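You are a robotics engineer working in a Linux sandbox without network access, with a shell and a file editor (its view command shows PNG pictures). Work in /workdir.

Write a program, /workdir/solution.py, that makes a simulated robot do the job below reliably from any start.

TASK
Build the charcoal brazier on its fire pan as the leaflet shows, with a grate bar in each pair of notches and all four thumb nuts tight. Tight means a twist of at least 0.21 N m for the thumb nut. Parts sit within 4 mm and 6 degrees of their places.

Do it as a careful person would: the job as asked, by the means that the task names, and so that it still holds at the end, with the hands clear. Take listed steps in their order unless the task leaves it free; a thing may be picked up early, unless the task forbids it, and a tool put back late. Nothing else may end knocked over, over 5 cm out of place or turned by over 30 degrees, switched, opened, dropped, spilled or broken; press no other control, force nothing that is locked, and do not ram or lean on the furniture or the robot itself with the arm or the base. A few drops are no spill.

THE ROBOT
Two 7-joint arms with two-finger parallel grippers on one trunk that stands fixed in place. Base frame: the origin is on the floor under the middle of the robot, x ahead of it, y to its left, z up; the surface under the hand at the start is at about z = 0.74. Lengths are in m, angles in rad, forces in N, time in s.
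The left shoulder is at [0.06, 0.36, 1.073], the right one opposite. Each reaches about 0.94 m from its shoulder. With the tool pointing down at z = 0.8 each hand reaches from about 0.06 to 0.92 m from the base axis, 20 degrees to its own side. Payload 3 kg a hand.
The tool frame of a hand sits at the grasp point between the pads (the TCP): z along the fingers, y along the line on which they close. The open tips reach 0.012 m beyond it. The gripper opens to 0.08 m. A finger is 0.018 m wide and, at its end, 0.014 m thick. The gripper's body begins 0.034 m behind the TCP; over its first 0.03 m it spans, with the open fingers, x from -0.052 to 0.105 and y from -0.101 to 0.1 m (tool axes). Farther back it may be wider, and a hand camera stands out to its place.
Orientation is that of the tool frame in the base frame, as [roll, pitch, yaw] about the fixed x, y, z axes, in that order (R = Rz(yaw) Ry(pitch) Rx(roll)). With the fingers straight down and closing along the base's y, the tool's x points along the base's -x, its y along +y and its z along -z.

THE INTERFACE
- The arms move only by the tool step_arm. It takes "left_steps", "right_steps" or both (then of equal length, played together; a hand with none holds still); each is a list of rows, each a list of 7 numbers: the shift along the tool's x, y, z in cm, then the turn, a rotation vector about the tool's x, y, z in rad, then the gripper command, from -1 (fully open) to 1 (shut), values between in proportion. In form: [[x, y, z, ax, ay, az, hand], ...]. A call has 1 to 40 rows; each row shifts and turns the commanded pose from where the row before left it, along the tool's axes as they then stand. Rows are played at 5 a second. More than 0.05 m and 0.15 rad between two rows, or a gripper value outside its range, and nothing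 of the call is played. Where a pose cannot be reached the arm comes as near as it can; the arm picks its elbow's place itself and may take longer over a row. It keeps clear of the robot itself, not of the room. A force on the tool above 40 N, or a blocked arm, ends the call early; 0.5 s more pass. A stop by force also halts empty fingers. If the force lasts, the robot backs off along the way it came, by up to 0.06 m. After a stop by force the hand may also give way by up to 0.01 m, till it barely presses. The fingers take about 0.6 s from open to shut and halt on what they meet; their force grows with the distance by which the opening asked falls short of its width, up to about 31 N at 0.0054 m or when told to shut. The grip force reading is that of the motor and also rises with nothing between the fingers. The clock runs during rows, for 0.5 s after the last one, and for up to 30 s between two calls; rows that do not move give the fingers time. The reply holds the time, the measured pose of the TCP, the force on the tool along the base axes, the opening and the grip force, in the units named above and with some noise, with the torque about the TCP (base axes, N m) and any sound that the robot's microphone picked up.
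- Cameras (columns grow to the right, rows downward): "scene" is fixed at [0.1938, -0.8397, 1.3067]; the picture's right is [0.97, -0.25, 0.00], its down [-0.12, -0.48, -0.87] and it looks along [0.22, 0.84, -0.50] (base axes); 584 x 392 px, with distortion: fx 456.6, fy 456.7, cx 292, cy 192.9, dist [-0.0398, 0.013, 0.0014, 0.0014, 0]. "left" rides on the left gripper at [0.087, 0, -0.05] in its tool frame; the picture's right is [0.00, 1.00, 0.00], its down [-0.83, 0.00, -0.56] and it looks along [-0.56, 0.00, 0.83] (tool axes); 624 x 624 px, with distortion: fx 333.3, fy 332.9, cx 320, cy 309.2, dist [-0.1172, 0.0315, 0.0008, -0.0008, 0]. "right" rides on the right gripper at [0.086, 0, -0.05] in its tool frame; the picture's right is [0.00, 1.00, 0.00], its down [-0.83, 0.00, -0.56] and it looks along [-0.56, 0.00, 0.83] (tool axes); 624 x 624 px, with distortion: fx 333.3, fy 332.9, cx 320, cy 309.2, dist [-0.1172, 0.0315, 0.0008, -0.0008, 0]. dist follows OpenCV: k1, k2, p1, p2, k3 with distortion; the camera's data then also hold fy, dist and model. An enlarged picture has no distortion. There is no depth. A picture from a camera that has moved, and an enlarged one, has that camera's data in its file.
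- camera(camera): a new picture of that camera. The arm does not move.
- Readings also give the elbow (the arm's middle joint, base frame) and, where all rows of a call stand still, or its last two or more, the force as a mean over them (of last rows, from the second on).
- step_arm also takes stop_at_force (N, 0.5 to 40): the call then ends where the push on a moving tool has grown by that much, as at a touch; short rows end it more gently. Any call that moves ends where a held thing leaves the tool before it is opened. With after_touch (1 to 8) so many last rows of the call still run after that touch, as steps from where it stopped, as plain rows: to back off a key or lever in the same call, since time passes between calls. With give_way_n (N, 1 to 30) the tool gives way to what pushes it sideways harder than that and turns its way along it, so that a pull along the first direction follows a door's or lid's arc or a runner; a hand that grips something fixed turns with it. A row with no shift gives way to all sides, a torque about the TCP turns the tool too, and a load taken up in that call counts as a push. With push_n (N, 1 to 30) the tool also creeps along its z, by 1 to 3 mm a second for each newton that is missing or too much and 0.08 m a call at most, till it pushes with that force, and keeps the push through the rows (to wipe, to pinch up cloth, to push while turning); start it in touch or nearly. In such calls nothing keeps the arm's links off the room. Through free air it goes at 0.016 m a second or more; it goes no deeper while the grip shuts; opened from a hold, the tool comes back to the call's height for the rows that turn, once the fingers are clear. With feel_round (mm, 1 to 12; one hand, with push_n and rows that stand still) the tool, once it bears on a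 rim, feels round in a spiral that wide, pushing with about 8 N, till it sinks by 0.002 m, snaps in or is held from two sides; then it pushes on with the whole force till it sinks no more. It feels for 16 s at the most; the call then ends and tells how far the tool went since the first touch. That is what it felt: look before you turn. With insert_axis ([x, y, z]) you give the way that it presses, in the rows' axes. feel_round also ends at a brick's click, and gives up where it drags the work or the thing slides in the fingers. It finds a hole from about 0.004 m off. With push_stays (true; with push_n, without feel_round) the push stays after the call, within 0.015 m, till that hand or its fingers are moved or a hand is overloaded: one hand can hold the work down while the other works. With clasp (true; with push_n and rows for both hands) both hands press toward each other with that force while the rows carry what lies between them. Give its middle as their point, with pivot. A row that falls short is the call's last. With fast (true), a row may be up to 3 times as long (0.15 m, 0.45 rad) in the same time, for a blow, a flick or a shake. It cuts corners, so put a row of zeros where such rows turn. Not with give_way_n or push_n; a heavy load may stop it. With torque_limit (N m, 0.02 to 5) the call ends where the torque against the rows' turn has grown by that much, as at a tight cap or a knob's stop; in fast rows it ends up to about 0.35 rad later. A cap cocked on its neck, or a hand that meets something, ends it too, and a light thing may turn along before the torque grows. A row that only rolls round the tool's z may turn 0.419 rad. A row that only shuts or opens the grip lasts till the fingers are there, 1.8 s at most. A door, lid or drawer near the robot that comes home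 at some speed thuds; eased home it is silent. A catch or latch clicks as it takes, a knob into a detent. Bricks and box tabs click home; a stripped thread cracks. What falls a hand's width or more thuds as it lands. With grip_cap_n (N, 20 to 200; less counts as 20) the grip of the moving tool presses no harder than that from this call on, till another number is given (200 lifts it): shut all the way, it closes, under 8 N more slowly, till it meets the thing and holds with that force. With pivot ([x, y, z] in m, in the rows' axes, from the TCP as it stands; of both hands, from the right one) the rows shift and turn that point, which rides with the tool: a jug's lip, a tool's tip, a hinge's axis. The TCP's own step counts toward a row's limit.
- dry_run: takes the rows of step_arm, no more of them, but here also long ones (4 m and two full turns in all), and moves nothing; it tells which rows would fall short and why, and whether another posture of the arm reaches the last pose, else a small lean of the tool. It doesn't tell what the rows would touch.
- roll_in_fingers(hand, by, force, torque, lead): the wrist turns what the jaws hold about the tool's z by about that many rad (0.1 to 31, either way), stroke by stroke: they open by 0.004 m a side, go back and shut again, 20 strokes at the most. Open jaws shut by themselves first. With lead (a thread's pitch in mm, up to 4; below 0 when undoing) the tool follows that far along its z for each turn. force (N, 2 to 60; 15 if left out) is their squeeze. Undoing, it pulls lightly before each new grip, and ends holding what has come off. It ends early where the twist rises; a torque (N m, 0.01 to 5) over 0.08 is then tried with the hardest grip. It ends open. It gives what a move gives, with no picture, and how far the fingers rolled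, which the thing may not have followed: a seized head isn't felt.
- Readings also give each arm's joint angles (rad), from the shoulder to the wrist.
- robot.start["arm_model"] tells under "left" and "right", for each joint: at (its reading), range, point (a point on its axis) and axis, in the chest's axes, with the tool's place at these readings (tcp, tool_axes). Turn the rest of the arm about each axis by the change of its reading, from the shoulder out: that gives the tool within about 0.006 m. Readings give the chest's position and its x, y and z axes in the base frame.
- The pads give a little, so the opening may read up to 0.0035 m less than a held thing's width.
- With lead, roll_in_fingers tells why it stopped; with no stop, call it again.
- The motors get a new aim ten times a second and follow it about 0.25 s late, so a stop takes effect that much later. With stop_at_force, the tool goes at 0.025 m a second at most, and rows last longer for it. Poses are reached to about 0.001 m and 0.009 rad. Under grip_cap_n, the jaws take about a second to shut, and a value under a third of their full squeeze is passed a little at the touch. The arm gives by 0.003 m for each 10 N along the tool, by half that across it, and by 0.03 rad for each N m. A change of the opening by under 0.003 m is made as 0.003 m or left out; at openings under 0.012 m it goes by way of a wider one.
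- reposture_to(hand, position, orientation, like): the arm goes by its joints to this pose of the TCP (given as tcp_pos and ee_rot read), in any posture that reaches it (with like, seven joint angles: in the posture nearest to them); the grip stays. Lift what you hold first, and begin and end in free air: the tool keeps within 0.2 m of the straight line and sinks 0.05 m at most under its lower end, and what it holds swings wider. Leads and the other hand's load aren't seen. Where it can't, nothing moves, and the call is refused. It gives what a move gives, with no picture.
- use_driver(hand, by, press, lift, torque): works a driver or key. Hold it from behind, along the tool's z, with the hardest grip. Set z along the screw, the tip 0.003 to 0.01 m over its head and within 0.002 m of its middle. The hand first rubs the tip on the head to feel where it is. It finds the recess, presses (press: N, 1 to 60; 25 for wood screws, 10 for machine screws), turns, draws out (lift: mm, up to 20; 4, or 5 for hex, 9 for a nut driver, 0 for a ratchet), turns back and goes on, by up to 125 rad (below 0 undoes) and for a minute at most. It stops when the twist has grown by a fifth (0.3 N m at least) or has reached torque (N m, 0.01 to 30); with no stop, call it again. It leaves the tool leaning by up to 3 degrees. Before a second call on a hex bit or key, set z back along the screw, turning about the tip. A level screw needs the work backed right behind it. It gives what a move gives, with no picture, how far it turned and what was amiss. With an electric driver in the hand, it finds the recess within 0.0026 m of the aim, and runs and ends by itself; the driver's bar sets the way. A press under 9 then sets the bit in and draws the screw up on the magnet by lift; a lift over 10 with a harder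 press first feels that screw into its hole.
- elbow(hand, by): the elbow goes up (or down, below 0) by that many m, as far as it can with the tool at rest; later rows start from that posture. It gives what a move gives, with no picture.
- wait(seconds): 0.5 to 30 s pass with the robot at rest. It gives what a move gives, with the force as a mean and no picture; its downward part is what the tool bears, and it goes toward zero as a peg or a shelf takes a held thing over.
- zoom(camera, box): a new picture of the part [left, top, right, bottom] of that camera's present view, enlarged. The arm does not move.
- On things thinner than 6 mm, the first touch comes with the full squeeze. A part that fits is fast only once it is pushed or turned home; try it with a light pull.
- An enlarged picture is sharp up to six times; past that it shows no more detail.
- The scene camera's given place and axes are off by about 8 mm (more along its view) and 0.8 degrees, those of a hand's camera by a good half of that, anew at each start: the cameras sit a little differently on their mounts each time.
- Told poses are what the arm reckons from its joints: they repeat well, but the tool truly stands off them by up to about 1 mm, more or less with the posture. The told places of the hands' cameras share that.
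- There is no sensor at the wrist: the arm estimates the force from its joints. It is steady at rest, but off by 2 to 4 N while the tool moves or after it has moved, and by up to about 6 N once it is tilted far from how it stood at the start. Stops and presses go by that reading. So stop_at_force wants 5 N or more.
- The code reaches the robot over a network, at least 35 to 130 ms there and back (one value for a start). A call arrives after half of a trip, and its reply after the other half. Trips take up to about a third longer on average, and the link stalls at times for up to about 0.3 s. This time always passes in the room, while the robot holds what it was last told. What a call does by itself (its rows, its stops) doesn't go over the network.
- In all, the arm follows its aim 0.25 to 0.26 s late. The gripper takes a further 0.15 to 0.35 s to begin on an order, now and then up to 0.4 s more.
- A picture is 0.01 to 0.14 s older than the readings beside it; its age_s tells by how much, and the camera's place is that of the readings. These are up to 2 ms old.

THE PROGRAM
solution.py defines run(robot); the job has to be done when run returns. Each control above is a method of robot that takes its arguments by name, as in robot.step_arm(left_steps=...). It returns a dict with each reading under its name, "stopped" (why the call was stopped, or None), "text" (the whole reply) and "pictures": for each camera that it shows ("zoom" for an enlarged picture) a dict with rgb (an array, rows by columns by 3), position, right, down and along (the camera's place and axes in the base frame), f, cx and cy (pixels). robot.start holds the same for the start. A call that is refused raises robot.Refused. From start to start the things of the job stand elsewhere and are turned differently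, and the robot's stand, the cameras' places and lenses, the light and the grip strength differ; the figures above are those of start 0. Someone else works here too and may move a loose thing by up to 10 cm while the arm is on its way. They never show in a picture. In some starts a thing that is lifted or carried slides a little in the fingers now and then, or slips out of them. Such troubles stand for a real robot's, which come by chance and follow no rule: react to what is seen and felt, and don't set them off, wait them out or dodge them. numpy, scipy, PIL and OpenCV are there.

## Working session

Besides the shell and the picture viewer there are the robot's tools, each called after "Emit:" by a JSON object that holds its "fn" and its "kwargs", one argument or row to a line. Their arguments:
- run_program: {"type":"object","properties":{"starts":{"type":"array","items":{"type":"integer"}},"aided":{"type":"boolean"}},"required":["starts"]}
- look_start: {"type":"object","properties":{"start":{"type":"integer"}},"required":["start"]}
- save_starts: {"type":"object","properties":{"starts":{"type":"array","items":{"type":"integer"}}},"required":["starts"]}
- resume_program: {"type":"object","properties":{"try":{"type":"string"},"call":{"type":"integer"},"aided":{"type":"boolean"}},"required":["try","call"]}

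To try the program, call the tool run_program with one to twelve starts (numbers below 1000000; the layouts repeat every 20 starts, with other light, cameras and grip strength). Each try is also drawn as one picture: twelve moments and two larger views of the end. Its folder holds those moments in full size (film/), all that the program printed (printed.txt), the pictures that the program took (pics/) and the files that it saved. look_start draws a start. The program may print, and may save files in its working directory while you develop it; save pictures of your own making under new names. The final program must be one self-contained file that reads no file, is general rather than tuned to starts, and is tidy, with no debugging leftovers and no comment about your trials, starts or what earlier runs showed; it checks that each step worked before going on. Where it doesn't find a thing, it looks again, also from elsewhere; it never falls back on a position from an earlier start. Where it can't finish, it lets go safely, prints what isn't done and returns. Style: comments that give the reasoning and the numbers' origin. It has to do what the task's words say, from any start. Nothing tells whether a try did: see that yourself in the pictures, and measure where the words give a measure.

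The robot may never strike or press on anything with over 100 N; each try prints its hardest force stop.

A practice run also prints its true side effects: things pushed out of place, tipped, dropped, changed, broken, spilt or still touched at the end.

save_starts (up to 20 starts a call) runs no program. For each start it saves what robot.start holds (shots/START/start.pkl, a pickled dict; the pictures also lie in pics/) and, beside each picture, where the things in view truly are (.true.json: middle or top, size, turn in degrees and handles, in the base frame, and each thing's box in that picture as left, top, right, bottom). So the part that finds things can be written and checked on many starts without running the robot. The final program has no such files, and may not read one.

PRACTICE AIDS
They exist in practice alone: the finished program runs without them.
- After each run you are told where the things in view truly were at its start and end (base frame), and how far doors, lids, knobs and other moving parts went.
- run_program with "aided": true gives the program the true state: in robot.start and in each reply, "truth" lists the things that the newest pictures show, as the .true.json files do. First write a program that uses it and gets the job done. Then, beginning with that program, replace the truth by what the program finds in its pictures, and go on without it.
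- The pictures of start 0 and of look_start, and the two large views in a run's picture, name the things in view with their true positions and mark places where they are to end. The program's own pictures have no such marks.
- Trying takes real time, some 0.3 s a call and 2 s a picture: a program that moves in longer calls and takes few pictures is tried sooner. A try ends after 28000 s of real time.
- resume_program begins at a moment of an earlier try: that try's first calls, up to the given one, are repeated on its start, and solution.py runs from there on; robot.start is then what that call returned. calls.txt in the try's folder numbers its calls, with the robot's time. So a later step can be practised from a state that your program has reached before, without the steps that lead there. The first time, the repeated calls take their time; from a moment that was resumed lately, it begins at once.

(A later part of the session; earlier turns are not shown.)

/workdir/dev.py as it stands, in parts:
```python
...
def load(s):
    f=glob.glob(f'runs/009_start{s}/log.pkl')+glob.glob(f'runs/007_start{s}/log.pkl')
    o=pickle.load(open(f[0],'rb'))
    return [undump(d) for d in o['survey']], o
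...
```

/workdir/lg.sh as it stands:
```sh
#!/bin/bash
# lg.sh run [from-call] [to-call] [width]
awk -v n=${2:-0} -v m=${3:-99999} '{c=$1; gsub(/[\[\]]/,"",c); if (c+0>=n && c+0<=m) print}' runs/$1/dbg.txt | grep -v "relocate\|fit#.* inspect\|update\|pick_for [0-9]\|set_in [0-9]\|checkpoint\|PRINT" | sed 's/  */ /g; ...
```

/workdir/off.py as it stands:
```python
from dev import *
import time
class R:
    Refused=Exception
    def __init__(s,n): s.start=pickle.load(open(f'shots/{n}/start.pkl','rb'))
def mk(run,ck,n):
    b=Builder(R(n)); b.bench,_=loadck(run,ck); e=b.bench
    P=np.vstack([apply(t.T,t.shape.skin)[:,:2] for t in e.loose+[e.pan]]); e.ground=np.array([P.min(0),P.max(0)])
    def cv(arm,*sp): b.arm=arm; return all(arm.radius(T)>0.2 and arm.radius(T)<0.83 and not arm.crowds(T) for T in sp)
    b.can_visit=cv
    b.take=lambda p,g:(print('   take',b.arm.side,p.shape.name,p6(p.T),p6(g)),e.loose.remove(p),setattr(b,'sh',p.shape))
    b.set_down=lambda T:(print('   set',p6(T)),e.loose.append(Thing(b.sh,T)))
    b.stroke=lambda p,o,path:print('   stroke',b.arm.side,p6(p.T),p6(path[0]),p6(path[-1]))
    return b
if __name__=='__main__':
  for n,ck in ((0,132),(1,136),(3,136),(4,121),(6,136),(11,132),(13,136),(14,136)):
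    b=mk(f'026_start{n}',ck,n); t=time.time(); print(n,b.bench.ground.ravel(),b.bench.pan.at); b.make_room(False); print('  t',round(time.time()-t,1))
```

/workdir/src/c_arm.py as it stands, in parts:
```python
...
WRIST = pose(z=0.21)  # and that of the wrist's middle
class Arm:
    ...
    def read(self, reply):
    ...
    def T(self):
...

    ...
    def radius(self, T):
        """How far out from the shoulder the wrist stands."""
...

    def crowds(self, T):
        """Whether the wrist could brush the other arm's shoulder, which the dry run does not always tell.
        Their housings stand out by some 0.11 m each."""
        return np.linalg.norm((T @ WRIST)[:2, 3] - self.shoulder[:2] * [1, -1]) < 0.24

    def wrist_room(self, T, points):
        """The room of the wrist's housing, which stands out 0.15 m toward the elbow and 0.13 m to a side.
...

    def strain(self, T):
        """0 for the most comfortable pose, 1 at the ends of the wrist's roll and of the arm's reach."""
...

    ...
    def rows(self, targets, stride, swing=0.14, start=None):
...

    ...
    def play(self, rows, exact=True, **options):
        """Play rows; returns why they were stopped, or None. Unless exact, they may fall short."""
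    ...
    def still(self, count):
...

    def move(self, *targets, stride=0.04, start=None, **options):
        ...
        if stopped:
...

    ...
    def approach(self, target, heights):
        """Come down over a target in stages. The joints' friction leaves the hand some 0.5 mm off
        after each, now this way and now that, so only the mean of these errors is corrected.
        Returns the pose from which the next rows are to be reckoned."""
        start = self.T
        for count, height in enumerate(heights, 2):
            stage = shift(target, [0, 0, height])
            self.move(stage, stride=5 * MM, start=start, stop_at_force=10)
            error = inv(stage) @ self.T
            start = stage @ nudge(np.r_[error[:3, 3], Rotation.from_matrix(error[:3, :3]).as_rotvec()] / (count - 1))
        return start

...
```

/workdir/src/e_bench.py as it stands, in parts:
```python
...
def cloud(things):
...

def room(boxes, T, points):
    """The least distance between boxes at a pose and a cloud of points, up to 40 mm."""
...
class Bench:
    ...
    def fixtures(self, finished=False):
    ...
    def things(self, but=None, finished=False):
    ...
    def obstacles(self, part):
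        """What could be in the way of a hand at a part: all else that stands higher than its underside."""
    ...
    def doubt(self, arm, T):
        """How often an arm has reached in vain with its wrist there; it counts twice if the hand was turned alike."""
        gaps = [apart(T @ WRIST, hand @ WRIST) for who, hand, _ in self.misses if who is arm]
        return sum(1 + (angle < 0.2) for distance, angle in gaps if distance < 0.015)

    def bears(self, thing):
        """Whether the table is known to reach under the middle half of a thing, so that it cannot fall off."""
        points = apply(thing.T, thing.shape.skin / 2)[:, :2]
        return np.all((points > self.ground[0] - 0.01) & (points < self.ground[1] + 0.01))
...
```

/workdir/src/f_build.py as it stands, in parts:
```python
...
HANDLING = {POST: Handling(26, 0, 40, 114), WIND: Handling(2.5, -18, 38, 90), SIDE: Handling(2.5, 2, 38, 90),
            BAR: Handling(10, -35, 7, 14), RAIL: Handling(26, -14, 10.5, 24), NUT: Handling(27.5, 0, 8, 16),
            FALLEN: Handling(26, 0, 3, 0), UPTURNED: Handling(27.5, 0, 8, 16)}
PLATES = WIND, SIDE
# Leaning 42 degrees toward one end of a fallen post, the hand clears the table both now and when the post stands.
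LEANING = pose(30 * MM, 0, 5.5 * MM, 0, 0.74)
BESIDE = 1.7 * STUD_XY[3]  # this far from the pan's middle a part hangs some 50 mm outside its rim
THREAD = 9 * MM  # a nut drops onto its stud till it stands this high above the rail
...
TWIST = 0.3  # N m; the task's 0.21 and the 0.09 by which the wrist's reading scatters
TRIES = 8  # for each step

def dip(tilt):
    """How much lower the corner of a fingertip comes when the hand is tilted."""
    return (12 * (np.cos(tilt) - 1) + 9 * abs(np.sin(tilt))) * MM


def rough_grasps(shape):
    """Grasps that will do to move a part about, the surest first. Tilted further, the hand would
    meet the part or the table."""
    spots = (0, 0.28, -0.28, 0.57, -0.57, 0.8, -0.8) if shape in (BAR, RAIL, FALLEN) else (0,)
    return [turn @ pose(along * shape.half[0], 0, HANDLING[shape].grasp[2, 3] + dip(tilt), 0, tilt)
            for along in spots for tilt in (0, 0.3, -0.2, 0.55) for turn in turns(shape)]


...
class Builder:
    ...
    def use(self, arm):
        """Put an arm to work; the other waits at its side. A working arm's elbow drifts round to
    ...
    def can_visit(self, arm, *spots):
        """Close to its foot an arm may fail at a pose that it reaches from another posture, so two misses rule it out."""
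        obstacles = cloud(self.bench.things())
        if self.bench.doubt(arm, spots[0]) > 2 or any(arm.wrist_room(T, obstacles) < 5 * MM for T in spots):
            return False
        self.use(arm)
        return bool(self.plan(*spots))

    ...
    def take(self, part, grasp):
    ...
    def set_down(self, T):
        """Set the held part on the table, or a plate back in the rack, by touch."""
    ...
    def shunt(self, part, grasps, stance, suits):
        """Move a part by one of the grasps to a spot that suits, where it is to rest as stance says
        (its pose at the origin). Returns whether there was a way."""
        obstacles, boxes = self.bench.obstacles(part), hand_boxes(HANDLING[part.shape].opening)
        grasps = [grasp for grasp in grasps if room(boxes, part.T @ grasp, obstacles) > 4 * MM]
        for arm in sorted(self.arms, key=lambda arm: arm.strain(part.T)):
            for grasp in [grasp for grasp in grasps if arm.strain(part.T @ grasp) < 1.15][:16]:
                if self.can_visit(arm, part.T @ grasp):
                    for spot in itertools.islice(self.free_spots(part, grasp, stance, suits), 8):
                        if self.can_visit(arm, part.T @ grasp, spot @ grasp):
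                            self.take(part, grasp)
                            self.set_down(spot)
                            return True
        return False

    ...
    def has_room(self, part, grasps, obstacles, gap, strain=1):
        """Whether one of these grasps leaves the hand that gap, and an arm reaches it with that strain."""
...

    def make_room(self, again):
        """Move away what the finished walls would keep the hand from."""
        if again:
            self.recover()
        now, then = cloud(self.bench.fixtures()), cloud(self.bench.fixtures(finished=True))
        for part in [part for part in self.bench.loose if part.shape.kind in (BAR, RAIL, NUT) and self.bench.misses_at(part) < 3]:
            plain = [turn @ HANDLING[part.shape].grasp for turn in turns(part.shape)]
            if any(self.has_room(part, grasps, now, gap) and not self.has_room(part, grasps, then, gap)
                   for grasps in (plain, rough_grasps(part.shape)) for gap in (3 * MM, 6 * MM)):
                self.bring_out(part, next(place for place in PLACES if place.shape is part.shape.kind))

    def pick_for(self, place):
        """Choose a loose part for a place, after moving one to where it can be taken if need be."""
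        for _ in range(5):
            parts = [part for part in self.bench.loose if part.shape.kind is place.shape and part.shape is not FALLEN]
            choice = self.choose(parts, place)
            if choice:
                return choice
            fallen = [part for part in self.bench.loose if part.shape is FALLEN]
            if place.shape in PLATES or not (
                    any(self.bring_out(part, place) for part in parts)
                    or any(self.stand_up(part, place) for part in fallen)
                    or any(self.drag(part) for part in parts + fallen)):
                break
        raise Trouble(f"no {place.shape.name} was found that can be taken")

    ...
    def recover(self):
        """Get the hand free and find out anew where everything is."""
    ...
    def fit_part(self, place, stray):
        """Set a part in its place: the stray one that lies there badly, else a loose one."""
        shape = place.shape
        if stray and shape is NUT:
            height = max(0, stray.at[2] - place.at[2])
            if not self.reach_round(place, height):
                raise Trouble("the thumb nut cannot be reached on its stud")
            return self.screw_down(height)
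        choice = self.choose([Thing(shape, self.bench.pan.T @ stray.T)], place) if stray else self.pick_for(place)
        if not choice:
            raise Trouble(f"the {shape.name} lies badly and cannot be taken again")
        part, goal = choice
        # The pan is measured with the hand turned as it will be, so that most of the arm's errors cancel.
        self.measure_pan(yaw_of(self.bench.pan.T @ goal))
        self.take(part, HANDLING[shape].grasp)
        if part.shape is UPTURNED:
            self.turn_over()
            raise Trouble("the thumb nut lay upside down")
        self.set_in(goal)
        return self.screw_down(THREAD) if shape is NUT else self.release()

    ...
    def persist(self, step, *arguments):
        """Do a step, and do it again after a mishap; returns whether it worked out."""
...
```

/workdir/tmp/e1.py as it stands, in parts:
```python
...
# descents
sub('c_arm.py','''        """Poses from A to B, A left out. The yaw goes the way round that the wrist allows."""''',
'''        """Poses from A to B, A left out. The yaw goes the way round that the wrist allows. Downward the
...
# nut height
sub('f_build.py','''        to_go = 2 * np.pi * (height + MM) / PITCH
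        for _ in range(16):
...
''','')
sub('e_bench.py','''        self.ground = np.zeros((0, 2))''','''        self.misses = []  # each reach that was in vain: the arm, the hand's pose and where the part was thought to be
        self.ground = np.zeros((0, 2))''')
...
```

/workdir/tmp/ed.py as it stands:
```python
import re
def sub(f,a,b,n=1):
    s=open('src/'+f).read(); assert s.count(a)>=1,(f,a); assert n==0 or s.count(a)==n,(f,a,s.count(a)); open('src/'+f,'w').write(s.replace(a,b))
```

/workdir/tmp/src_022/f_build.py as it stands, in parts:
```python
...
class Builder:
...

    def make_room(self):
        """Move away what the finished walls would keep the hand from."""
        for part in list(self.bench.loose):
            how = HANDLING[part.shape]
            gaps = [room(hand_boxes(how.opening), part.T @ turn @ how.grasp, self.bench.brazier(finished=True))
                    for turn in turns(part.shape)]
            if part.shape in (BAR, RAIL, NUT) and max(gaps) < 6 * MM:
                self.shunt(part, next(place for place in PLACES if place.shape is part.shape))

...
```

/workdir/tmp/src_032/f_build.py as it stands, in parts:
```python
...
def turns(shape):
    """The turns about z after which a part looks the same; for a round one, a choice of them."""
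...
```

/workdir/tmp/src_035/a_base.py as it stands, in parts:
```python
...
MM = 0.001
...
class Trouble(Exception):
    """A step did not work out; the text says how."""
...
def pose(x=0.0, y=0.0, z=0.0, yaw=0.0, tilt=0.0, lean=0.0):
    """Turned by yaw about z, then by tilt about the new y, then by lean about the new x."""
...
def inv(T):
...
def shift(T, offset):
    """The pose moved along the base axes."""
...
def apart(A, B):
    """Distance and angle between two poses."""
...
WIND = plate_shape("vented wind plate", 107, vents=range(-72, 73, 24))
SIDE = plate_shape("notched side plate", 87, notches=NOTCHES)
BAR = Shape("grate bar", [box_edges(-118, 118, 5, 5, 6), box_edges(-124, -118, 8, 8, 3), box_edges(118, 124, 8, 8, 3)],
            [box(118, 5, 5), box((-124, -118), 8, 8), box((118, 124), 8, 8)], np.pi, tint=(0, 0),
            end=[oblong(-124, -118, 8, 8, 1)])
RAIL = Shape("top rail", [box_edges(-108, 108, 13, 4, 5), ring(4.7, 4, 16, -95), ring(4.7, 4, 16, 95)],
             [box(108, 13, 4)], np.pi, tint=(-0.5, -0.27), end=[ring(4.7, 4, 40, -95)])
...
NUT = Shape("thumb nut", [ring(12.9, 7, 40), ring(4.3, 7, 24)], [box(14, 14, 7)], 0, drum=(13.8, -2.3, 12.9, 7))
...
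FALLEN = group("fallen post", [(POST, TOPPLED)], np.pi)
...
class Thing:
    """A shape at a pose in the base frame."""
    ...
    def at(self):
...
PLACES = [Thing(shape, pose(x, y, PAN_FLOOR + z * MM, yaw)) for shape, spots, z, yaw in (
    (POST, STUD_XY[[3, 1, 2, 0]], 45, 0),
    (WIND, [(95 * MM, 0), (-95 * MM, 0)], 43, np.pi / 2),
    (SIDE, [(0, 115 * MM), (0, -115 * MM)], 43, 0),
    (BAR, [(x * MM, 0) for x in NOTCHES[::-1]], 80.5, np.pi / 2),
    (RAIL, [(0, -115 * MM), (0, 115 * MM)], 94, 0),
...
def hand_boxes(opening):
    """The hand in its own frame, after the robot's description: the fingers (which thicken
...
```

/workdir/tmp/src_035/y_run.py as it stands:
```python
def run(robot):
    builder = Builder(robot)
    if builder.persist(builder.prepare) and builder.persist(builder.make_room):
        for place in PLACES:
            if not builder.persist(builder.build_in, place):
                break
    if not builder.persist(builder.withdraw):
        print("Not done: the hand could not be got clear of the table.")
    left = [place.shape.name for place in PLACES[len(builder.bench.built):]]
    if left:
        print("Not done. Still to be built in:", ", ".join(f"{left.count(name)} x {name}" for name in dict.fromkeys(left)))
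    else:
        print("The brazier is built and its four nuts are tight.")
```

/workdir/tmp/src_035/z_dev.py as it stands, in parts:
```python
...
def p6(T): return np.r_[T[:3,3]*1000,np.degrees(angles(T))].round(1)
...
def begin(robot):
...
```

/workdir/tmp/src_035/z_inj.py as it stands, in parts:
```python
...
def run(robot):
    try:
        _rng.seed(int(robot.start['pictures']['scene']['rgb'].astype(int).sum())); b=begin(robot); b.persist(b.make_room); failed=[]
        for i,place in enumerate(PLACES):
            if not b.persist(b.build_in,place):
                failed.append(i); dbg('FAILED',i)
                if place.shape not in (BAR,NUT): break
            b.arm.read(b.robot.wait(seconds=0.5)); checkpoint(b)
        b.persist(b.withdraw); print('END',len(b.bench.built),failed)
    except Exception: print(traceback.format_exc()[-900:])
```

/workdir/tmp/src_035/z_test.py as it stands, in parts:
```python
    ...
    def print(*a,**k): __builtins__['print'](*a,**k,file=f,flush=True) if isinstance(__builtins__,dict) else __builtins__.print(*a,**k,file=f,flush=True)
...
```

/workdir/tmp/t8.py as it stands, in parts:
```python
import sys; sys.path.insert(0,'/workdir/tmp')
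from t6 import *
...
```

Emit:
{"fn": "resume_program", "kwargs": {
  "try": "035_start1",
  "call": 136,
  "aided": true
}}

```text
start 1: the program ran to its end; ended at 267 s after 58 calls; force stops 0; side effects: brazier rail is still touched; picture: runs/038_start1/film.png
truly, at the start (base frame, m): grooved post middle [0.4, -0.129, 0.785], turned -32.0 degrees; grate bar middle [0.293, 0.426, 0.748], turned -84.0 degrees; grooved post middle [0.393, -0.263, 0.785], turned 95.0 degrees; grate bar middle [0.338, 0.405, 0.748], turned -90.0 degrees; grooved post middle [0.406, -0.359, 0.785], turned -45.0 degrees; grate bar middle [0.387, 0.39, 0.748], turned 93.0 degrees; grooved post middle [0.313, -0.241, 0.785], turned -63.0 degrees; grate bar middle [0.43, 0.422, 0.748], turned -88.0 degrees; vented wind plate middle [0.556, -0.218, 0.791], turned -89.0 degrees; notched side plate middle [0.466, -0.219, 0.791], turned -89.0 degrees; top rail middle [0.478, 0.408, 0.744], turned -94.0 degrees; vented wind plate middle [0.601, -0.217, 0.791], turned -89.0 degrees; notched side plate middle [0.511, -0.218, 0.791], turned -89.0 degrees; top rail middle [0.654, 0.467, 0.744], turned 142.0 degrees; thumb nut middle [0.602, 0.273, 0.747], turned -60.0 degrees; thumb nut middle [0.601, 0.119, 0.747], turned -126.0 degrees
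truly, at the end (base frame, m): grooved post middle [0.4, -0.129, 0.785], turned -32.0 degrees; grate bar middle [0.293, 0.426, 0.748], turned -84.0 degrees; grooved post middle [0.393, -0.263, 0.785], turned 95.0 degrees; grate bar middle [0.338, 0.405, 0.748], turned -90.0 degrees; grooved post middle [0.406, -0.359, 0.785], turned -45.0 degrees; grate bar middle [0.387, 0.39, 0.748], turned 93.0 degrees; grooved post middle [0.313, -0.241, 0.785], turned -63.0 degrees; grate bar middle [0.413, 0.502, 0.748], turned -88.0 degrees; vented wind plate middle [0.556, -0.218, 0.791], turned -89.0 degrees; notched side plate middle [0.466, -0.219, 0.791], turned -89.0 degrees; top rail middle [0.474, 0.358, 0.845], turned -94.0 degrees; vented wind plate middle [0.601, -0.217, 0.791], turned -89.0 degrees; notched side plate middle [0.511, -0.218, 0.791], turned -89.0 degrees; top rail middle [0.654, 0.467, 0.744], turned 142.0 degrees; thumb nut middle [0.602, 0.273, 0.747], turned -60.0 degrees; thumb nut middle [0.327, -0.345, 0.747], turned -171.0 degrees
grate bar 0.28 the grate bar is no longer where it was
top rail 0.28 [-28.   -0.1 -11.2] 0 [ 0.2  0.5 -4.3] [-0.14  0.02 -0.03]
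top rail 0.45 [-48.1  -0.2 -10.9] 1 [ 0.8  0.9 -3.1] [-0.32  0.   -0.1 ]
top rail 0.57 [ -8.6  -0.2 -71.4] 75 [ 0.6  0.7 -4.7] [-0.18 -0.02  0.06]
top rail 0.57 the left arm was stopped: stopped in row 23 (left hand): the force on the tool changed by as much as was asked
```

```bash
cd /workdir && cat > tmp/e2.py <<'E'
import sys; sys.path.insert(0,'/workdir/tmp')
from ed import sub
sub('f_build.py','''    spots = (0, 0.28, -0.28, 0.57, -0.57, 0.8, -0.8) if shape in (BAR, RAIL, FALLEN) else (0,)
    return [turn @ pose(along * shape.half[0], 0, HANDLING[shape].grasp[2, 3] + dip(tilt), 0, tilt)
            for along in spots for tilt in (0, 0.3, -0.2, 0.55) for turn in turns(shape)]''',
'''    spots = np.array([0, 0.5, -0.5, 1, -1]) * LEVER[shape] if shape in LEVER else [0]
    return [turn @ pose(along, 0, HANDLING[shape].grasp[2, 3] + dip(tilt), 0, tilt)
            for along in spots for tilt in (0, 0.3, -0.2, 0.55) for turn in turns(shape)]''')
sub('f_build.py','''PLATES = WIND, SIDE
''','''PLATES = WIND, SIDE
# How far off its middle a part can be carried: from about 0.15 N m on, its weight swings it down in the fingers.
LEVER = {BAR: 60 * MM, RAIL: 38 * MM, FALLEN: 30 * MM}
''')
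E
python3 tmp/e2.py; cat > tmp/t9.py <<'E'
import sys,os; sys.path.insert(0,'/workdir')
from off import *
first={}
for run in sorted(os.listdir('runs')):
    if run[:3] in ('026','030','032','035'):
        cks=sorted(int(x[2:-4]) for x in os.listdir('runs/'+run) if x.startswith('ck'))
        if cks and len(pickle.load(open(f'runs/{run}/ck{cks[0]}.pkl','rb'))['bench'][2])==0: first[int(run[9:])%20]=(run,cks[0])
RMIN=float(sys.argv[2])
for s,(run,ck) in sorted(first.items()):
    if s%2!=int(sys.argv[1]): continue
    b=mk(run,ck,s); e=b.bench; log=[]; t=time.time()
    def cv(arm,*sp):
        ob=cloud(e.things()); ok=all(RMIN<arm.radius(T)<0.82 and not arm.crowds(T) and arm.wrist_room(T,ob)>5*MM for T in sp)
        if ok: b.arm=arm
        return ok
    b.can_visit=cv
    def st(p,o,path): log.append(f'DRAG({p.shape.name[:7]} {p.at[0]*1000:.0f},{p.at[1]*1000:.0f})'); p.T=path[-1]@inv(path[0])@p.T
    b.stroke=st; b.take=lambda p,g:(log.append(f'{b.arm.side[0]}:{p.shape.name[:7]}({p.at[0]*1000:.0f},{p.at[1]*1000:.0f} r{b.arm.radius(p.T@g)*1000:.0f})'),e.loose.remove(p),setattr(b,'sh',p.shape)); b.set_down=lambda T:e.loose.append(Thing(b.sh,T))
    b.make_room(False); log.append('|')
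    for place in PLACES:
        try: part,goal=b.pick_for(place)
        except Trouble as x: log.append('FAIL '+place.shape.name); continue
        r=b.arm.radius(part.T@HANDLING[part.shape].grasp)
        if r<0.3: log.append(f'near:{part.shape.name[:7]} r{r*1000:.0f}')
        e.loose.remove(part); e.built.append(place)
    print(s,len(e.loose),' '.join(log),f'{time.time()-t:.0f}s',flush=True)
E
(./py tmp/t9.py 0 0.255 > tmp/o0.txt 2>&1 & ./py tmp/t9.py 1 0.255 > tmp/o1.txt 2>&1; wait); sort -n tmp/o0.txt tmp/o1.txt
```

```text
0 1 r:thumb n(248,-29 r362) | r:post(251,-365 r272) l:grate b(290,394 r279) l:grate b(228,397 r276) FAIL thumb nut 163s
1 0 l:thumb n(601,273 r548) l:thumb n(600,120 r591) | near:grate b r289 r:grate b(292,426 r820) 6s
2 0 l:thumb n(666,29 r690) | r:thumb n(530,-161 r496) 5s
3 0 l:thumb n(567,238 r521) l:thumb n(597,27 r632) | near:grate b r294 l:grate b(276,466 r274) 5s
4 0 | near:grate b r269 DRAG(grate b 224,328) l:grate b(212,478 r269) near:thumb n r298 l:thumb n(557,15 r658) 44s
5 0 | 2s
6 0 | r:post(260,-299 r258) r:post(240,-389 r256) near:grate b r255 l:grate b(284,306 r275) 3s
7 0 | near:grate b r299 l:grate b(276,417 r286) near:grate b r296 3s
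8 0 l:thumb n(647,36 r670) | 3s
9 0 l:thumb n(542,194 r509) | l:grate b(286,333 r265) r:thumb n(405,-166 r376) 6s
10 0 l:thumb n(642,156 r617) r:thumb n(604,-14 r645) | r:grate b(298,414 r810) 5s
11 0 l:grate b(240,197 r284) r:thumb n(581,200 r765) | near:grate b r285 l:grate b(290,379 r269) r:thumb n(261,-234 r291) 105s
12 0 r:thumb n(239,62 r458) l:thumb n(568,228 r525) | near:post r287 near:grate b r282 l:grate b(225,455 r275) near:grate b r290 r:thumb n(224,-245 r261) 13s
13 0 l:thumb n(249,-119 r501) r:thumb n(556,-129 r547) l:thumb n(580,106 r578) r:thumb n(579,-29 r616) | near:post r269 l:grate b(244,259 r271) 12s
14 0 l:thumb n(552,77 r568) | r:post(226,-202 r290) l:grate b(298,373 r271) l:grate b(237,264 r285) DRAG(thumb n 475,-167) 7s
15 0 | near:grate b r291 l:grate b(264,411 r261) 3s
16 0 r:thumb n(373,-64 r431) | near:grate b r299 l:grate b(240,417 r257) r:grate b(297,410 r805) 8s
17 0 l:thumb n(601,113 r595) | l:grate b(280,444 r268) 4s
18 0 | l:grate b(286,413 r279) 3s
19 0 r:thumb n(605,-89 r608) | 5s
```

```bash
cd /workdir && (./py tmp/t9.py 0 0.29 > tmp/o0.txt 2>&1 & ./py tmp/t9.py 1 0.29 > tmp/o1.txt 2>&1; wait); sort -n tmp/o0.txt tmp/o1.txt | sed 's/[lr]:thumb n([^)]*) //g'; ./py - <<'E'
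from off import *
b=mk('026_start0',132,0); e=b.bench
print(p6(e.pan.T),p6(e.leaflet.T),p6(e.rack.T)); print([(t.shape.name,*p6(t.T)[[0,1,3]].tolist()) for t in e.loose])
E
```

```text
0 1 | l:post(251,-365 r801) l:grate b(290,394 r297) DRAG(grate b 228,397) l:grate b(233,442 r314) FAIL thumb nut 169s
1 0 | r:grate b(292,426 r820) 6s
2 0 | 5s
3 0 | near:grate b r294 l:grate b(276,466 r306) 6s
4 1 | l:grate b(282,477 r316) FAIL grate bar near:thumb n r298 64s
5 0 | 2s
6 0 | r:post(260,-299 r299) DRAG(post 240,-389) r:post(263,-408 r310) l:grate b(284,306 r293) r:grate b(226,129 r516) 6s
7 0 | near:grate b r299 l:grate b(276,417 r308) near:grate b r296 2s
8 0 | 3s
9 0 | r:grate b(286,333 r672) 6s
10 0 | r:grate b(298,414 r810) 5s
11 0 l:grate b(240,197 r333) | DRAG(grate b 290,379) 100s
12 0 | l:grate b(295,482 r298) l:grate b(225,455 r299) 13s
13 0 | r:post(323,-415 r330) r:grate b(244,259 r579) 13s
14 0 | r:post(226,-202 r290) r:grate b(298,373 r711) r:grate b(237,264 r586) DRAG(thumb n 475,-167) 8s
15 0 | near:grate b r291 l:grate b(264,411 r302) l:grate b(310,533 r304) 3s
16 0 | near:grate b r299 r:grate b(297,410 r805) DRAG(grate b 240,417) l:grate b(282,451 r291) 14s
17 0 | l:grate b(280,444 r299) 4s
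18 0 | l:grate b(286,413 r297) 2s
19 0 | 5s
[399.7  59.3 740.   -0.1   0.    0. ] [711.4 168.  861.6   2.9 -55.    0. ] [ 475.3 -241.2  740.   -81.6    0.     0. ]
[('notched side plate', 408.5, -251.0, -81.6), ('notched side plate', 453.0, -244.5, -81.6), ('vented wind plate', 497.5, -237.9, -81.6), ('vented wind plate', 542.0, -231.4, -81.6), ('post', 251.3, -365.5, 51.1), ('post', 300.1, -309.9, 83.6), ('post', 334.3, -214.1, 20.8), ('post', 565.9, 138.6, 35.9), ('top rail', 512.5, 368.3, 101.5), ('top rail', 442.3, 330.2, 86.1), ('grate bar', 290.2, 394.0, 85.3), ('grate bar', 228.3, 396.8, 84.5), ('grate bar', 392.7, 362.0, 90.9), ('grate bar', 350.8, 351.2, 89.8), ('thumb nut', 247.5, -28.9, 0.0), ('thumb nut', 571.1, 33.0, 0.0), ('thumb nut', 569.7, 219.8, 0.0), ('thumb nut', 334.8, -141.5, 0.0)]
```

```bash
cd /workdir && ./py - <<'E'
from off import *
b=mk('026_start0',132,0); e=b.bench
now, then = cloud(e.fixtures()), cloud(e.fixtures(finished=True))
for part in [t for t in e.loose if t.shape is NUT][1:3]:
    plain=[turn @ HANDLING[NUT].grasp for turn in turns(NUT)]
    print(p6(part.T),[(b.has_room(part,g,now,gap),b.has_room(part,g,then,gap)) for g in (plain,rough_grasps(NUT)) for gap in (.003,.006)])
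    for ob in (now,then,e.obstacles(part)):
        r=[(round(room(hand_boxes(HANDLING[NUT].opening),part.T@g,ob)*1000,1),p6(g)[3:5].tolist(),[round(a.wrist_room(part.T@g,ob)*1000) for a in b.arms]) for g in rough_grasps(NUT)]
        print('  ',sorted(r)[::-1][:4])
E
grep "nut" runs/026_start0/dbg.txt runs/029_start0/dbg.txt | grep "take\|shunt" | cut -c1-120
```

```text
[571.1  33.  747.    0.    0.    0. ] [(True, False), (True, False), (True, False), (True, False)]
   [(np.float64(23.0), [0.0, 0.0], [27, 27]), (np.float64(20.8), [0.0, 17.2], [3, 4]), (np.float64(18.0), [22.5, 0.0], [27, 27]), (np.float64(15.5), [22.5, 17.2], [2, 6])]
   [(np.float64(5.6), [0.0, 31.5], [-27, -27]), (np.float64(4.6), [22.5, 31.5], [-24, -23]), (np.float64(0.4), [-22.5, 31.5], [-20, -7]), (np.float64(-1.1), [-157.5, 0.0], [27, 27])]
   [(np.float64(8.1), [-22.5, 17.2], [6, 16]), (np.float64(5.1), [45.0, 0.0], [27, 27]), (np.float64(5.1), [-135.0, 0.0], [27, 27]), (np.float64(4.2), [-45.0, -11.5], [0, 0])]
[569.7 219.8 747.    0.    0.    0. ] [(True, True), (True, True), (True, True), (True, True)]
   [(np.float64(18.9), [0.0, 0.0], [27, 27]), (np.float64(14.2), [0.0, 17.2], [20, -9]), (np.float64(13.7), [-22.5, 0.0], [27, 27]), (np.float64(3.9), [0.0, 31.5], [-14, -39])]
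   [(np.float64(14.2), [0.0, 17.2], [20, -9]), (np.float64(8.9), [0.0, 0.0], [27, 27]), (np.float64(3.9), [0.0, 31.5], [-14, -39]), (np.float64(2.2), [-22.5, 17.2], [25, -8])]
   [(np.float64(0.3), [45.0, 0.0], [27, 27]), (np.float64(0.3), [-135.0, 0.0], [27, 27]), (np.float64(-0.9), [22.5, 31.5], [-12, -36]), (np.float64(-1.3), [45.0, -11.5], [13, 13])]
runs/026_start0/dbg.txt:[150] take left thumb nut [247.9 -29.4   0. ] w 0.0276 g 31.3 F [-1.5 -1.7  0.1] q [-0.6 -0.9  2
runs/026_start0/dbg.txt:[156] shunt True thumb nut [247.9 -29.4 747.    0.    0.    0. ] 7s
runs/029_start0/dbg.txt:[1161] take right thumb nut [ 640.5 -121.5   67.5] w 0.0271 g 31.0 F [ 1.1  0.  -2.8] q [ 0.3  0
runs/029_start0/dbg.txt:[1210] take left thumb nut [569.7 220.1   0. ] w 0.0276 g 30.8 F [-0.9 -1.6 -1. ] q [ 0.2  0.5  
runs/029_start0/dbg.txt:[1259] take right thumb nut [ 335.1 -141.1   90. ] w 0.0276 g 30.7 F [ 0.1 -0.1 -2.9] q [ 0.7  0
runs/029_start0/dbg.txt:[1310] take left thumb nut [571.5  33.5   0. ] w 0.0276 g 30.7 F [-0.6 -1.1 -2.7] q [0.4 0.9 0.1
runs/029_start0/dbg.txt:[1316] shunt True thumb nut [571.5  33.5 747.    0.    0.    0. ] 2s
runs/029_start0/dbg.txt:[1328] take left thumb nut [ 551.5  233.  -135. ] w 0.0271 g 30.9 F [-1.4 -1.1 -1.3] q [ 0.   0.
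runs/029_start0/dbg.txt:[1392] take left thumb nut [ 528.   250.3 -112.5] w 0.0271 g 31.0 F [-2.3 -3.3  0.7] q [ 0.4  0.
```

```bash
cd /workdir && cat > tmp/e2.py <<'E'
import sys; sys.path.insert(0,'/workdir/tmp')
from ed import sub
sub('e_bench.py','''        """How often an arm has reached in vain with its wrist there; it counts twice if the hand was turned alike."""
        gaps = [apart(T @ WRIST, hand @ WRIST) for who, hand, _ in self.misses if who is arm]
        return sum(1 + (angle < 0.2) for distance, angle in gaps if distance < 0.015)
''','''        """How often an arm has reached in vain with its wrist there; it counts twice if the hand was turned alike.
        What a folded arm reaches depends on the way it came, so one miss speaks against all such poses."""
        hands = [hand for who, hand, _ in self.misses if who is arm]
        gaps = [apart(T @ WRIST, hand @ WRIST) for hand in hands]
        return (sum(1 + (angle < 0.2) for distance, angle in gaps if distance < 0.015)
                + 3 * (arm.folded(T) and any(map(arm.folded, hands))))
''')
sub('c_arm.py','''    def crowds(self, T):''','''    def folded(self, T):
        """Whether the elbow is at the end of its range, so that the arm has to twist sideways to get there."""
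        return self.radius(T) < 0.295

    def crowds(self, T):''')
sub('f_build.py','''        """Close to its foot an arm may fail at a pose that it reaches from another posture, so two misses rule it out."""
''','')
sub('f_build.py','''        for arm in sorted(self.arms, key=lambda arm: arm.strain(part.T)):
            for grasp in [grasp for grasp in grasps if arm.strain(part.T @ grasp) < 1.15][:16]:
''','''        for folded, arm in itertools.product((False, True), sorted(self.arms, key=lambda arm: arm.strain(part.T))):
            for grasp in [grasp for grasp in grasps if arm.strain(part.T @ grasp) < 1.15
                          and arm.folded(part.T @ grasp) == folded][:16]:
''')
sub('f_build.py','''        raise Trouble(f"no {place.shape.name} was found that can be taken")''','''        self.bench.misses.clear()  # what has failed before may yet be the only way
        raise Trouble(f"no {place.shape.name} was found that can be taken")''')
sub('f_build.py','''    def make_room(self, again):
        """Move away what the finished walls would keep the hand from."""
        if again:
            self.recover()
''','''    def make_room(self):
        """Move away what the finished walls would keep the hand from."""
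''')
sub('f_build.py','''        shape = place.shape
        if stray and shape is NUT:''','''        shape = place.shape
        # Loose posts may stand in the way of this, so it is tried again till the first wall goes up.
        if place in PLACES[:5] and not stray:
            self.make_room()
        if stray and shape is NUT:''')
sub('f_build.py','TRIES = 8 ','TRIES = 12 ')
sub('y_run.py',' and builder.persist(builder.make_room)','')
sub('z_inj.py',' b.persist(b.make_room);','')
E
python3 tmp/e2.py; cat src/z_run1.py; cat > src/z_foot.py <<'E'

def run(robot):
    b=begin(robot); e=b.bench; arm=b.arms[0]; b.use(arm)
    for along in (0.48,0.48,0.57,0.68,0.8):
        part=max([t for t in e.loose if t.shape is BAR],key=lambda t:-abs(t.at[0]-0.48)); shape=BAR
        gs=[turn@pose(along*shape.half[0],0,HANDLING[shape].grasp[2,3]+dip(.55),0,tilt) for turn in turns(shape) for tilt in (0.55,)]
        g=min(gs,key=lambda g:arm.strain(part.T@g))
        try:
            b.take(part,g); T=arm.T; up=shift(T,[0,0,0.24]); arm.move(up); arm.move(shift(up,[0,0.1,0]),up)
            r=b.robot.camera(camera='left')
            c=min([t for t in r['truth'] if t['name']==shape.name],key=lambda t:np.linalg.norm(t['centre']-arm.T[:3,3]))
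            print(shape.name,along,((c['centre']-arm.told[:3,3])*1000).round(1),c.get('tilt'),arm.force,arm.torque)
            arm.move(shift(T,[0,0,0.05]),stride=0.005,stop_at_force=15); b.set_down(part.T)
        except Trouble as t:
            print(shape.name,along,t)
            if arm.held: break
            b.recover()
E
./build.sh "src/z_dev.py src/z_foot.py"
```

```text
def run(robot):
    try:
        b=begin(robot)
        if robot.start['time_s']>1 and 'recover' in open('/workdir/resume.txt').read(): b.recover()
        if not b.bench.built: b.persist(b.make_room)
        for place in PLACES[len(b.bench.built):STOP]:
            if not b.persist(b.build_in,place): print('FAILED'); break
            b.arm.read(b.robot.wait(seconds=0.5)); checkpoint(b)
        b.persist(b.withdraw); print('END',len(b.bench.built))
    except Exception: print(traceback.format_exc()[-900:])
STOP=18
1939 solution.py
```

Emit:
{"fn": "resume_program", "kwargs": {
  "try": "035_start1",
  "call": 136,
  "aided": true
}}

```text
start 1: the program ran to its end; ended at 501 s after 173 calls; force stops 0; side effects: none; picture: runs/039_start1/film.png
truly, at the start (base frame, m): grooved post middle [0.4, -0.129, 0.785], turned -32.0 degrees; grate bar middle [0.293, 0.426, 0.748], turned -84.0 degrees; grooved post middle [0.393, -0.263, 0.785], turned 95.0 degrees; grate bar middle [0.338, 0.405, 0.748], turned -90.0 degrees; grooved post middle [0.406, -0.359, 0.785], turned -45.0 degrees; grate bar middle [0.387, 0.39, 0.748], turned 93.0 degrees; grooved post middle [0.313, -0.241, 0.785], turned -63.0 degrees; grate bar middle [0.43, 0.422, 0.748], turned -88.0 degrees; vented wind plate middle [0.556, -0.218, 0.791], turned -89.0 degrees; notched side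 plate middle [0.466, -0.219, 0.791], turned -89.0 degrees; top rail middle [0.478, 0.408, 0.744], turned -94.0 degrees; vented wind plate middle [0.601, -0.217, 0.791], turned -89.0 degrees; notched side plate middle [0.511, -0.218, 0.791], turned -89.0 degrees; top rail middle [0.654, 0.467, 0.744], turned 142.0 degrees; thumb nut middle [0.602, 0.273, 0.747], turned -60.0 degrees; thumb nut middle [0.601, 0.119, 0.747], turned -126.0 degrees
truly, at the end (base frame, m): grooved post middle [0.4, -0.129, 0.785], turned -32.0 degrees; grate bar middle [0.293, 0.426, 0.748], turned -84.0 degrees; grooved post middle [0.393, -0.263, 0.785], turned 95.0 degrees; grate bar middle [0.338, 0.405, 0.748], turned -90.0 degrees; grooved post middle [0.406, -0.359, 0.785], turned -45.0 degrees; grate bar middle [0.387, 0.39, 0.748], turned 93.0 degrees; grooved post middle [0.313, -0.241, 0.785], turned -63.0 degrees; grate bar middle [0.413, 0.502, 0.748], turned -88.0 degrees; vented wind plate middle [0.556, -0.218, 0.791], turned -89.0 degrees; notched side plate middle [0.466, -0.219, 0.791], turned -89.0 degrees; top rail middle [0.478, 0.408, 0.744], turned -94.0 degrees; vented wind plate middle [0.601, -0.217, 0.791], turned -89.0 degrees; notched side plate middle [0.511, -0.218, 0.791], turned -89.0 degrees; top rail middle [0.654, 0.467, 0.744], turned 142.0 degrees; thumb nut middle [0.602, 0.273, 0.747], turned -60.0 degrees; thumb nut middle [0.601, 0.119, 0.747], turned -126.0 degrees
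grate bar 0.48 the grate bar is no longer where it was
grate bar 0.48 [ -1.6  61.1 -14.1] 4 [ 1.4  1.4 -1. ] [-0.3   0.13  0.13]
grate bar 0.57 the left arm was stopped: stopped in row 5 (left hand): the force on the tool changed by as much as was asked
grate bar 0.68 [ -2.8  64.3 -61.4] 37 [-0.5  0.8 -2.4] [-0.31 -0.04  0.04]
grate bar 0.8 the left arm was stopped: stopped in row 5 (left hand): the force on the tool changed by as much as was asked
```

```bash
cd /workdir && ./lg.sh 039_start1 0 9999 200 | grep -v "unwind\|measure_pan" | head -30; grep -h "TROUBLE.*was stopped" runs/03[25]*/dbg.txt | cut -c1-140 | head
```

```text
[143] take TROUBLE the grate bar is no longer where it was
[190] take left grate bar [412.1 499.7 92.3] w 0.0099 g 21.8 F [0.2 -0.1 -2.5]
[193] true in hand [-44.6 0.5 -44.1] tilt 4
[194] detours [] 0
[198] lower -0.1 [] [-0.4 0.5 -0.3 -0. 0.5 -0.1] [1.7 0.2 0.5]
[200] set_down [412.1 499.7 748. 92.3 0. 0. ]
[207] take TROUBLE the left arm was stopped: FORCE
[254] take left grate bar [412. 503.3 92.2] w 0.0099 g 22.1 F [1.6 1.1 -2.3]
[258] detours [] 0
[262] lower 0.2 [] [0.1 -0.1 0.3 -0. -0.1 -0.2] [1.7 0.3 0.7]
[264] set_down [412. 503.3 748. 92.2 0. 0. ]
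[271] take TROUBLE the left arm was stopped: FORCE
[1504] take TROUBLE the right arm was stopped: stopped in row 18 (right hand): the force on the tool changed by as much as was asked
[1504] shunt TROUBLE the right arm was stopped: stopped in row 18 (right hand): the force on the tool changed by as much as was asked
[1504] pick_for TROUBLE the right arm was stopped: stopped in row 18 (right hand): the force on the tool changed by as much as was asked
[1344] set_down TROUBLE the right arm was stopped: stopped in row 24 (right hand): the force on the tool passed its limit at 65 N (the readi
[1344] shunt TROUBLE the right arm was stopped: stopped in row 24 (right hand): the force on the tool passed its limit at 65 N (the readings
[1344] pick_for TROUBLE the right arm was stopped: stopped in row 24 (right hand): the force on the tool passed its limit at 65 N (the readi
[1347] set_down TROUBLE the right arm was stopped: stopped in row 21 (right hand): the force on the tool passed its limit at 152 N (the read
```

```bash
cd /workdir && cat > tmp/e2.py <<'E'
import sys; sys.path.insert(0,'/workdir/tmp')
from ed import sub
sub('f_build.py','BAR: 60 * MM, RAIL','BAR: 55 * MM, RAIL')
sub('f_build.py','''    """How much lower the corner of a fingertip comes when the hand is tilted."""
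    return (12 * (np.cos(tilt) - 1) + 9 * abs(np.sin(tilt))) * MM''','''    """How much lower the corner of a fingertip comes when the hand is tilted, with 2 mm of width to spare."""
    return (12 * (np.cos(tilt) - 1) + 11 * abs(np.sin(tilt))) * MM''')
sub('c_arm.py','''            self.move(stage, stride=5 * MM, start=start, stop_at_force=10)
''','''            stopped = self.play(self.rows([stage], 5 * MM, start=start) + self.still(1), stop_at_force=10)
            # Within the last 3 mm, that is a fingertip on the table and does no harm.
            if stopped and self.T[2, 3] > stage[2, 3] + 3 * MM:
                raise Trouble(f"the {self.side} hand met something on its way down")
''')
sub('z_run1.py','        if not b.bench.built: b.persist(b.make_room)\n','')
E
python3 tmp/e2.py; for d in runs/035*; do echo "== $d: $(grep -c 'INJECT drop' $d/dbg.txt) inj, $(grep -c 'PRINT.*slipped' $d/dbg.txt) nat"; grep "ODD\|INJECT drop\|PRINT.*slipped" $d/dbg.txt | grep -B1 ODD | grep -v '^--' | sed 's/  */ /g' | cut -c1-100; done; grep -h "INJECT drop" runs/035*/dbg.txt | awk '{print $4,$5}' | sed 's/ \[.*//' | sort | uniq -c
```

```text
== runs/035_start1: 4 inj, 1 nat
== runs/035_start103: 2 inj, 1 nat
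== runs/035_start104: 10 inj, 3 nat
== runs/035_start105: 1 inj, 0 nat
== runs/035_start107: 5 inj, 0 nat
[858] INJECT drop grate bar [106.7 62.5 210.9 -67.9]
[867] ODD grate bar [0.589, 0.147, 0.812] -54.0 61
[1107] INJECT drop top rail [ 19.2 178.2 187.8 -55.5]
[1116] ODD grate bar [0.596, 0.141, 0.81] -52.0 63
[1116] ODD top rail [0.501, 0.337, 0.763] -90.0 170
== runs/035_start110: 4 inj, 0 nat
== runs/035_start112: 3 inj, 0 nat
== runs/035_start113: 0 inj, 0 nat
== runs/035_start116: 5 inj, 1 nat
== runs/035_start117: 7 inj, 1 nat
     14 grate bar
      9 post
      7 thumb nut
     11 top rail
```

```bash
cd /workdir && ./build.sh "src/z_dev.py src/z_run1.py" && timeout 300 ./py tmp/t9.py 1 0.255 2>&1 | head -3; sed -i 's/b.make_room(False)/b.make_room()/' tmp/t9.py off.py
```

```text
1935 solution.py
Traceback (most recent call last):
  File "/workdir/tmp/t9.py", line 19, in <module>
    b.make_room(False); log.append('|')
```

```bash
cd /workdir && python3 - <<'E'
s=open('tmp/t9.py').read()
s=s.replace("    b.make_room(); log.append('|')\n","").replace("        try: part,goal","        if place in PLACES[:5]: b.make_room()\n        try: part,goal").replace("if s%2!=int(sys.argv[1]): continue","if s not in eval(sys.argv[1]): continue")
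open('tmp/t9.py','w').write(s)
E
(./py tmp/t9.py 0,4,14 0.255 > tmp/o0.txt 2>&1 & ./py tmp/t9.py 11,6,16,12 0.255 > tmp/o1.txt 2>&1; wait); sort -n tmp/o0.txt tmp/o1.txt
```

```text
0 0 r:thumb n(248,-29 r362) l:thumb n(571,33 r607) l:post(251,-365 r801) l:grate b(290,394 r296) l:grate b(228,397 r272) 351s
4 0 near:grate b r269 DRAG(grate b 224,328) l:grate b(212,478 r315) near:thumb n r298 l:thumb n(557,15 r658) 42s
6 0 r:post(260,-299 r299) r:post(240,-389 r256) near:grate b r255 l:grate b(284,306 r310) 5s
11 0 l:grate b(240,197 r329) r:thumb n(581,200 r765) near:grate b r285 l:grate b(290,379 r301) near:grate b r282 r:thumb n(261,-234 r298) 69s
12 0 r:thumb n(239,62 r458) l:thumb n(568,228 r525) near:post r287 near:grate b r282 l:grate b(225,455 r273) near:grate b r290 r:thumb n(224,-245 r297) 13s
14 0 l:thumb n(552,77 r568) r:post(226,-202 r338) l:grate b(298,373 r301) near:grate b r299 r:grate b(237,264 r589) DRAG(thumb n 475,-167) 11s
16 0 r:thumb n(373,-64 r431) near:grate b r299 l:grate b(240,417 r255) r:grate b(297,410 r805) 8s
```

```bash
cd /workdir && ./build.sh "src/z_dev.py src/z_run1.py"
```

```text
1935 solution.py
```

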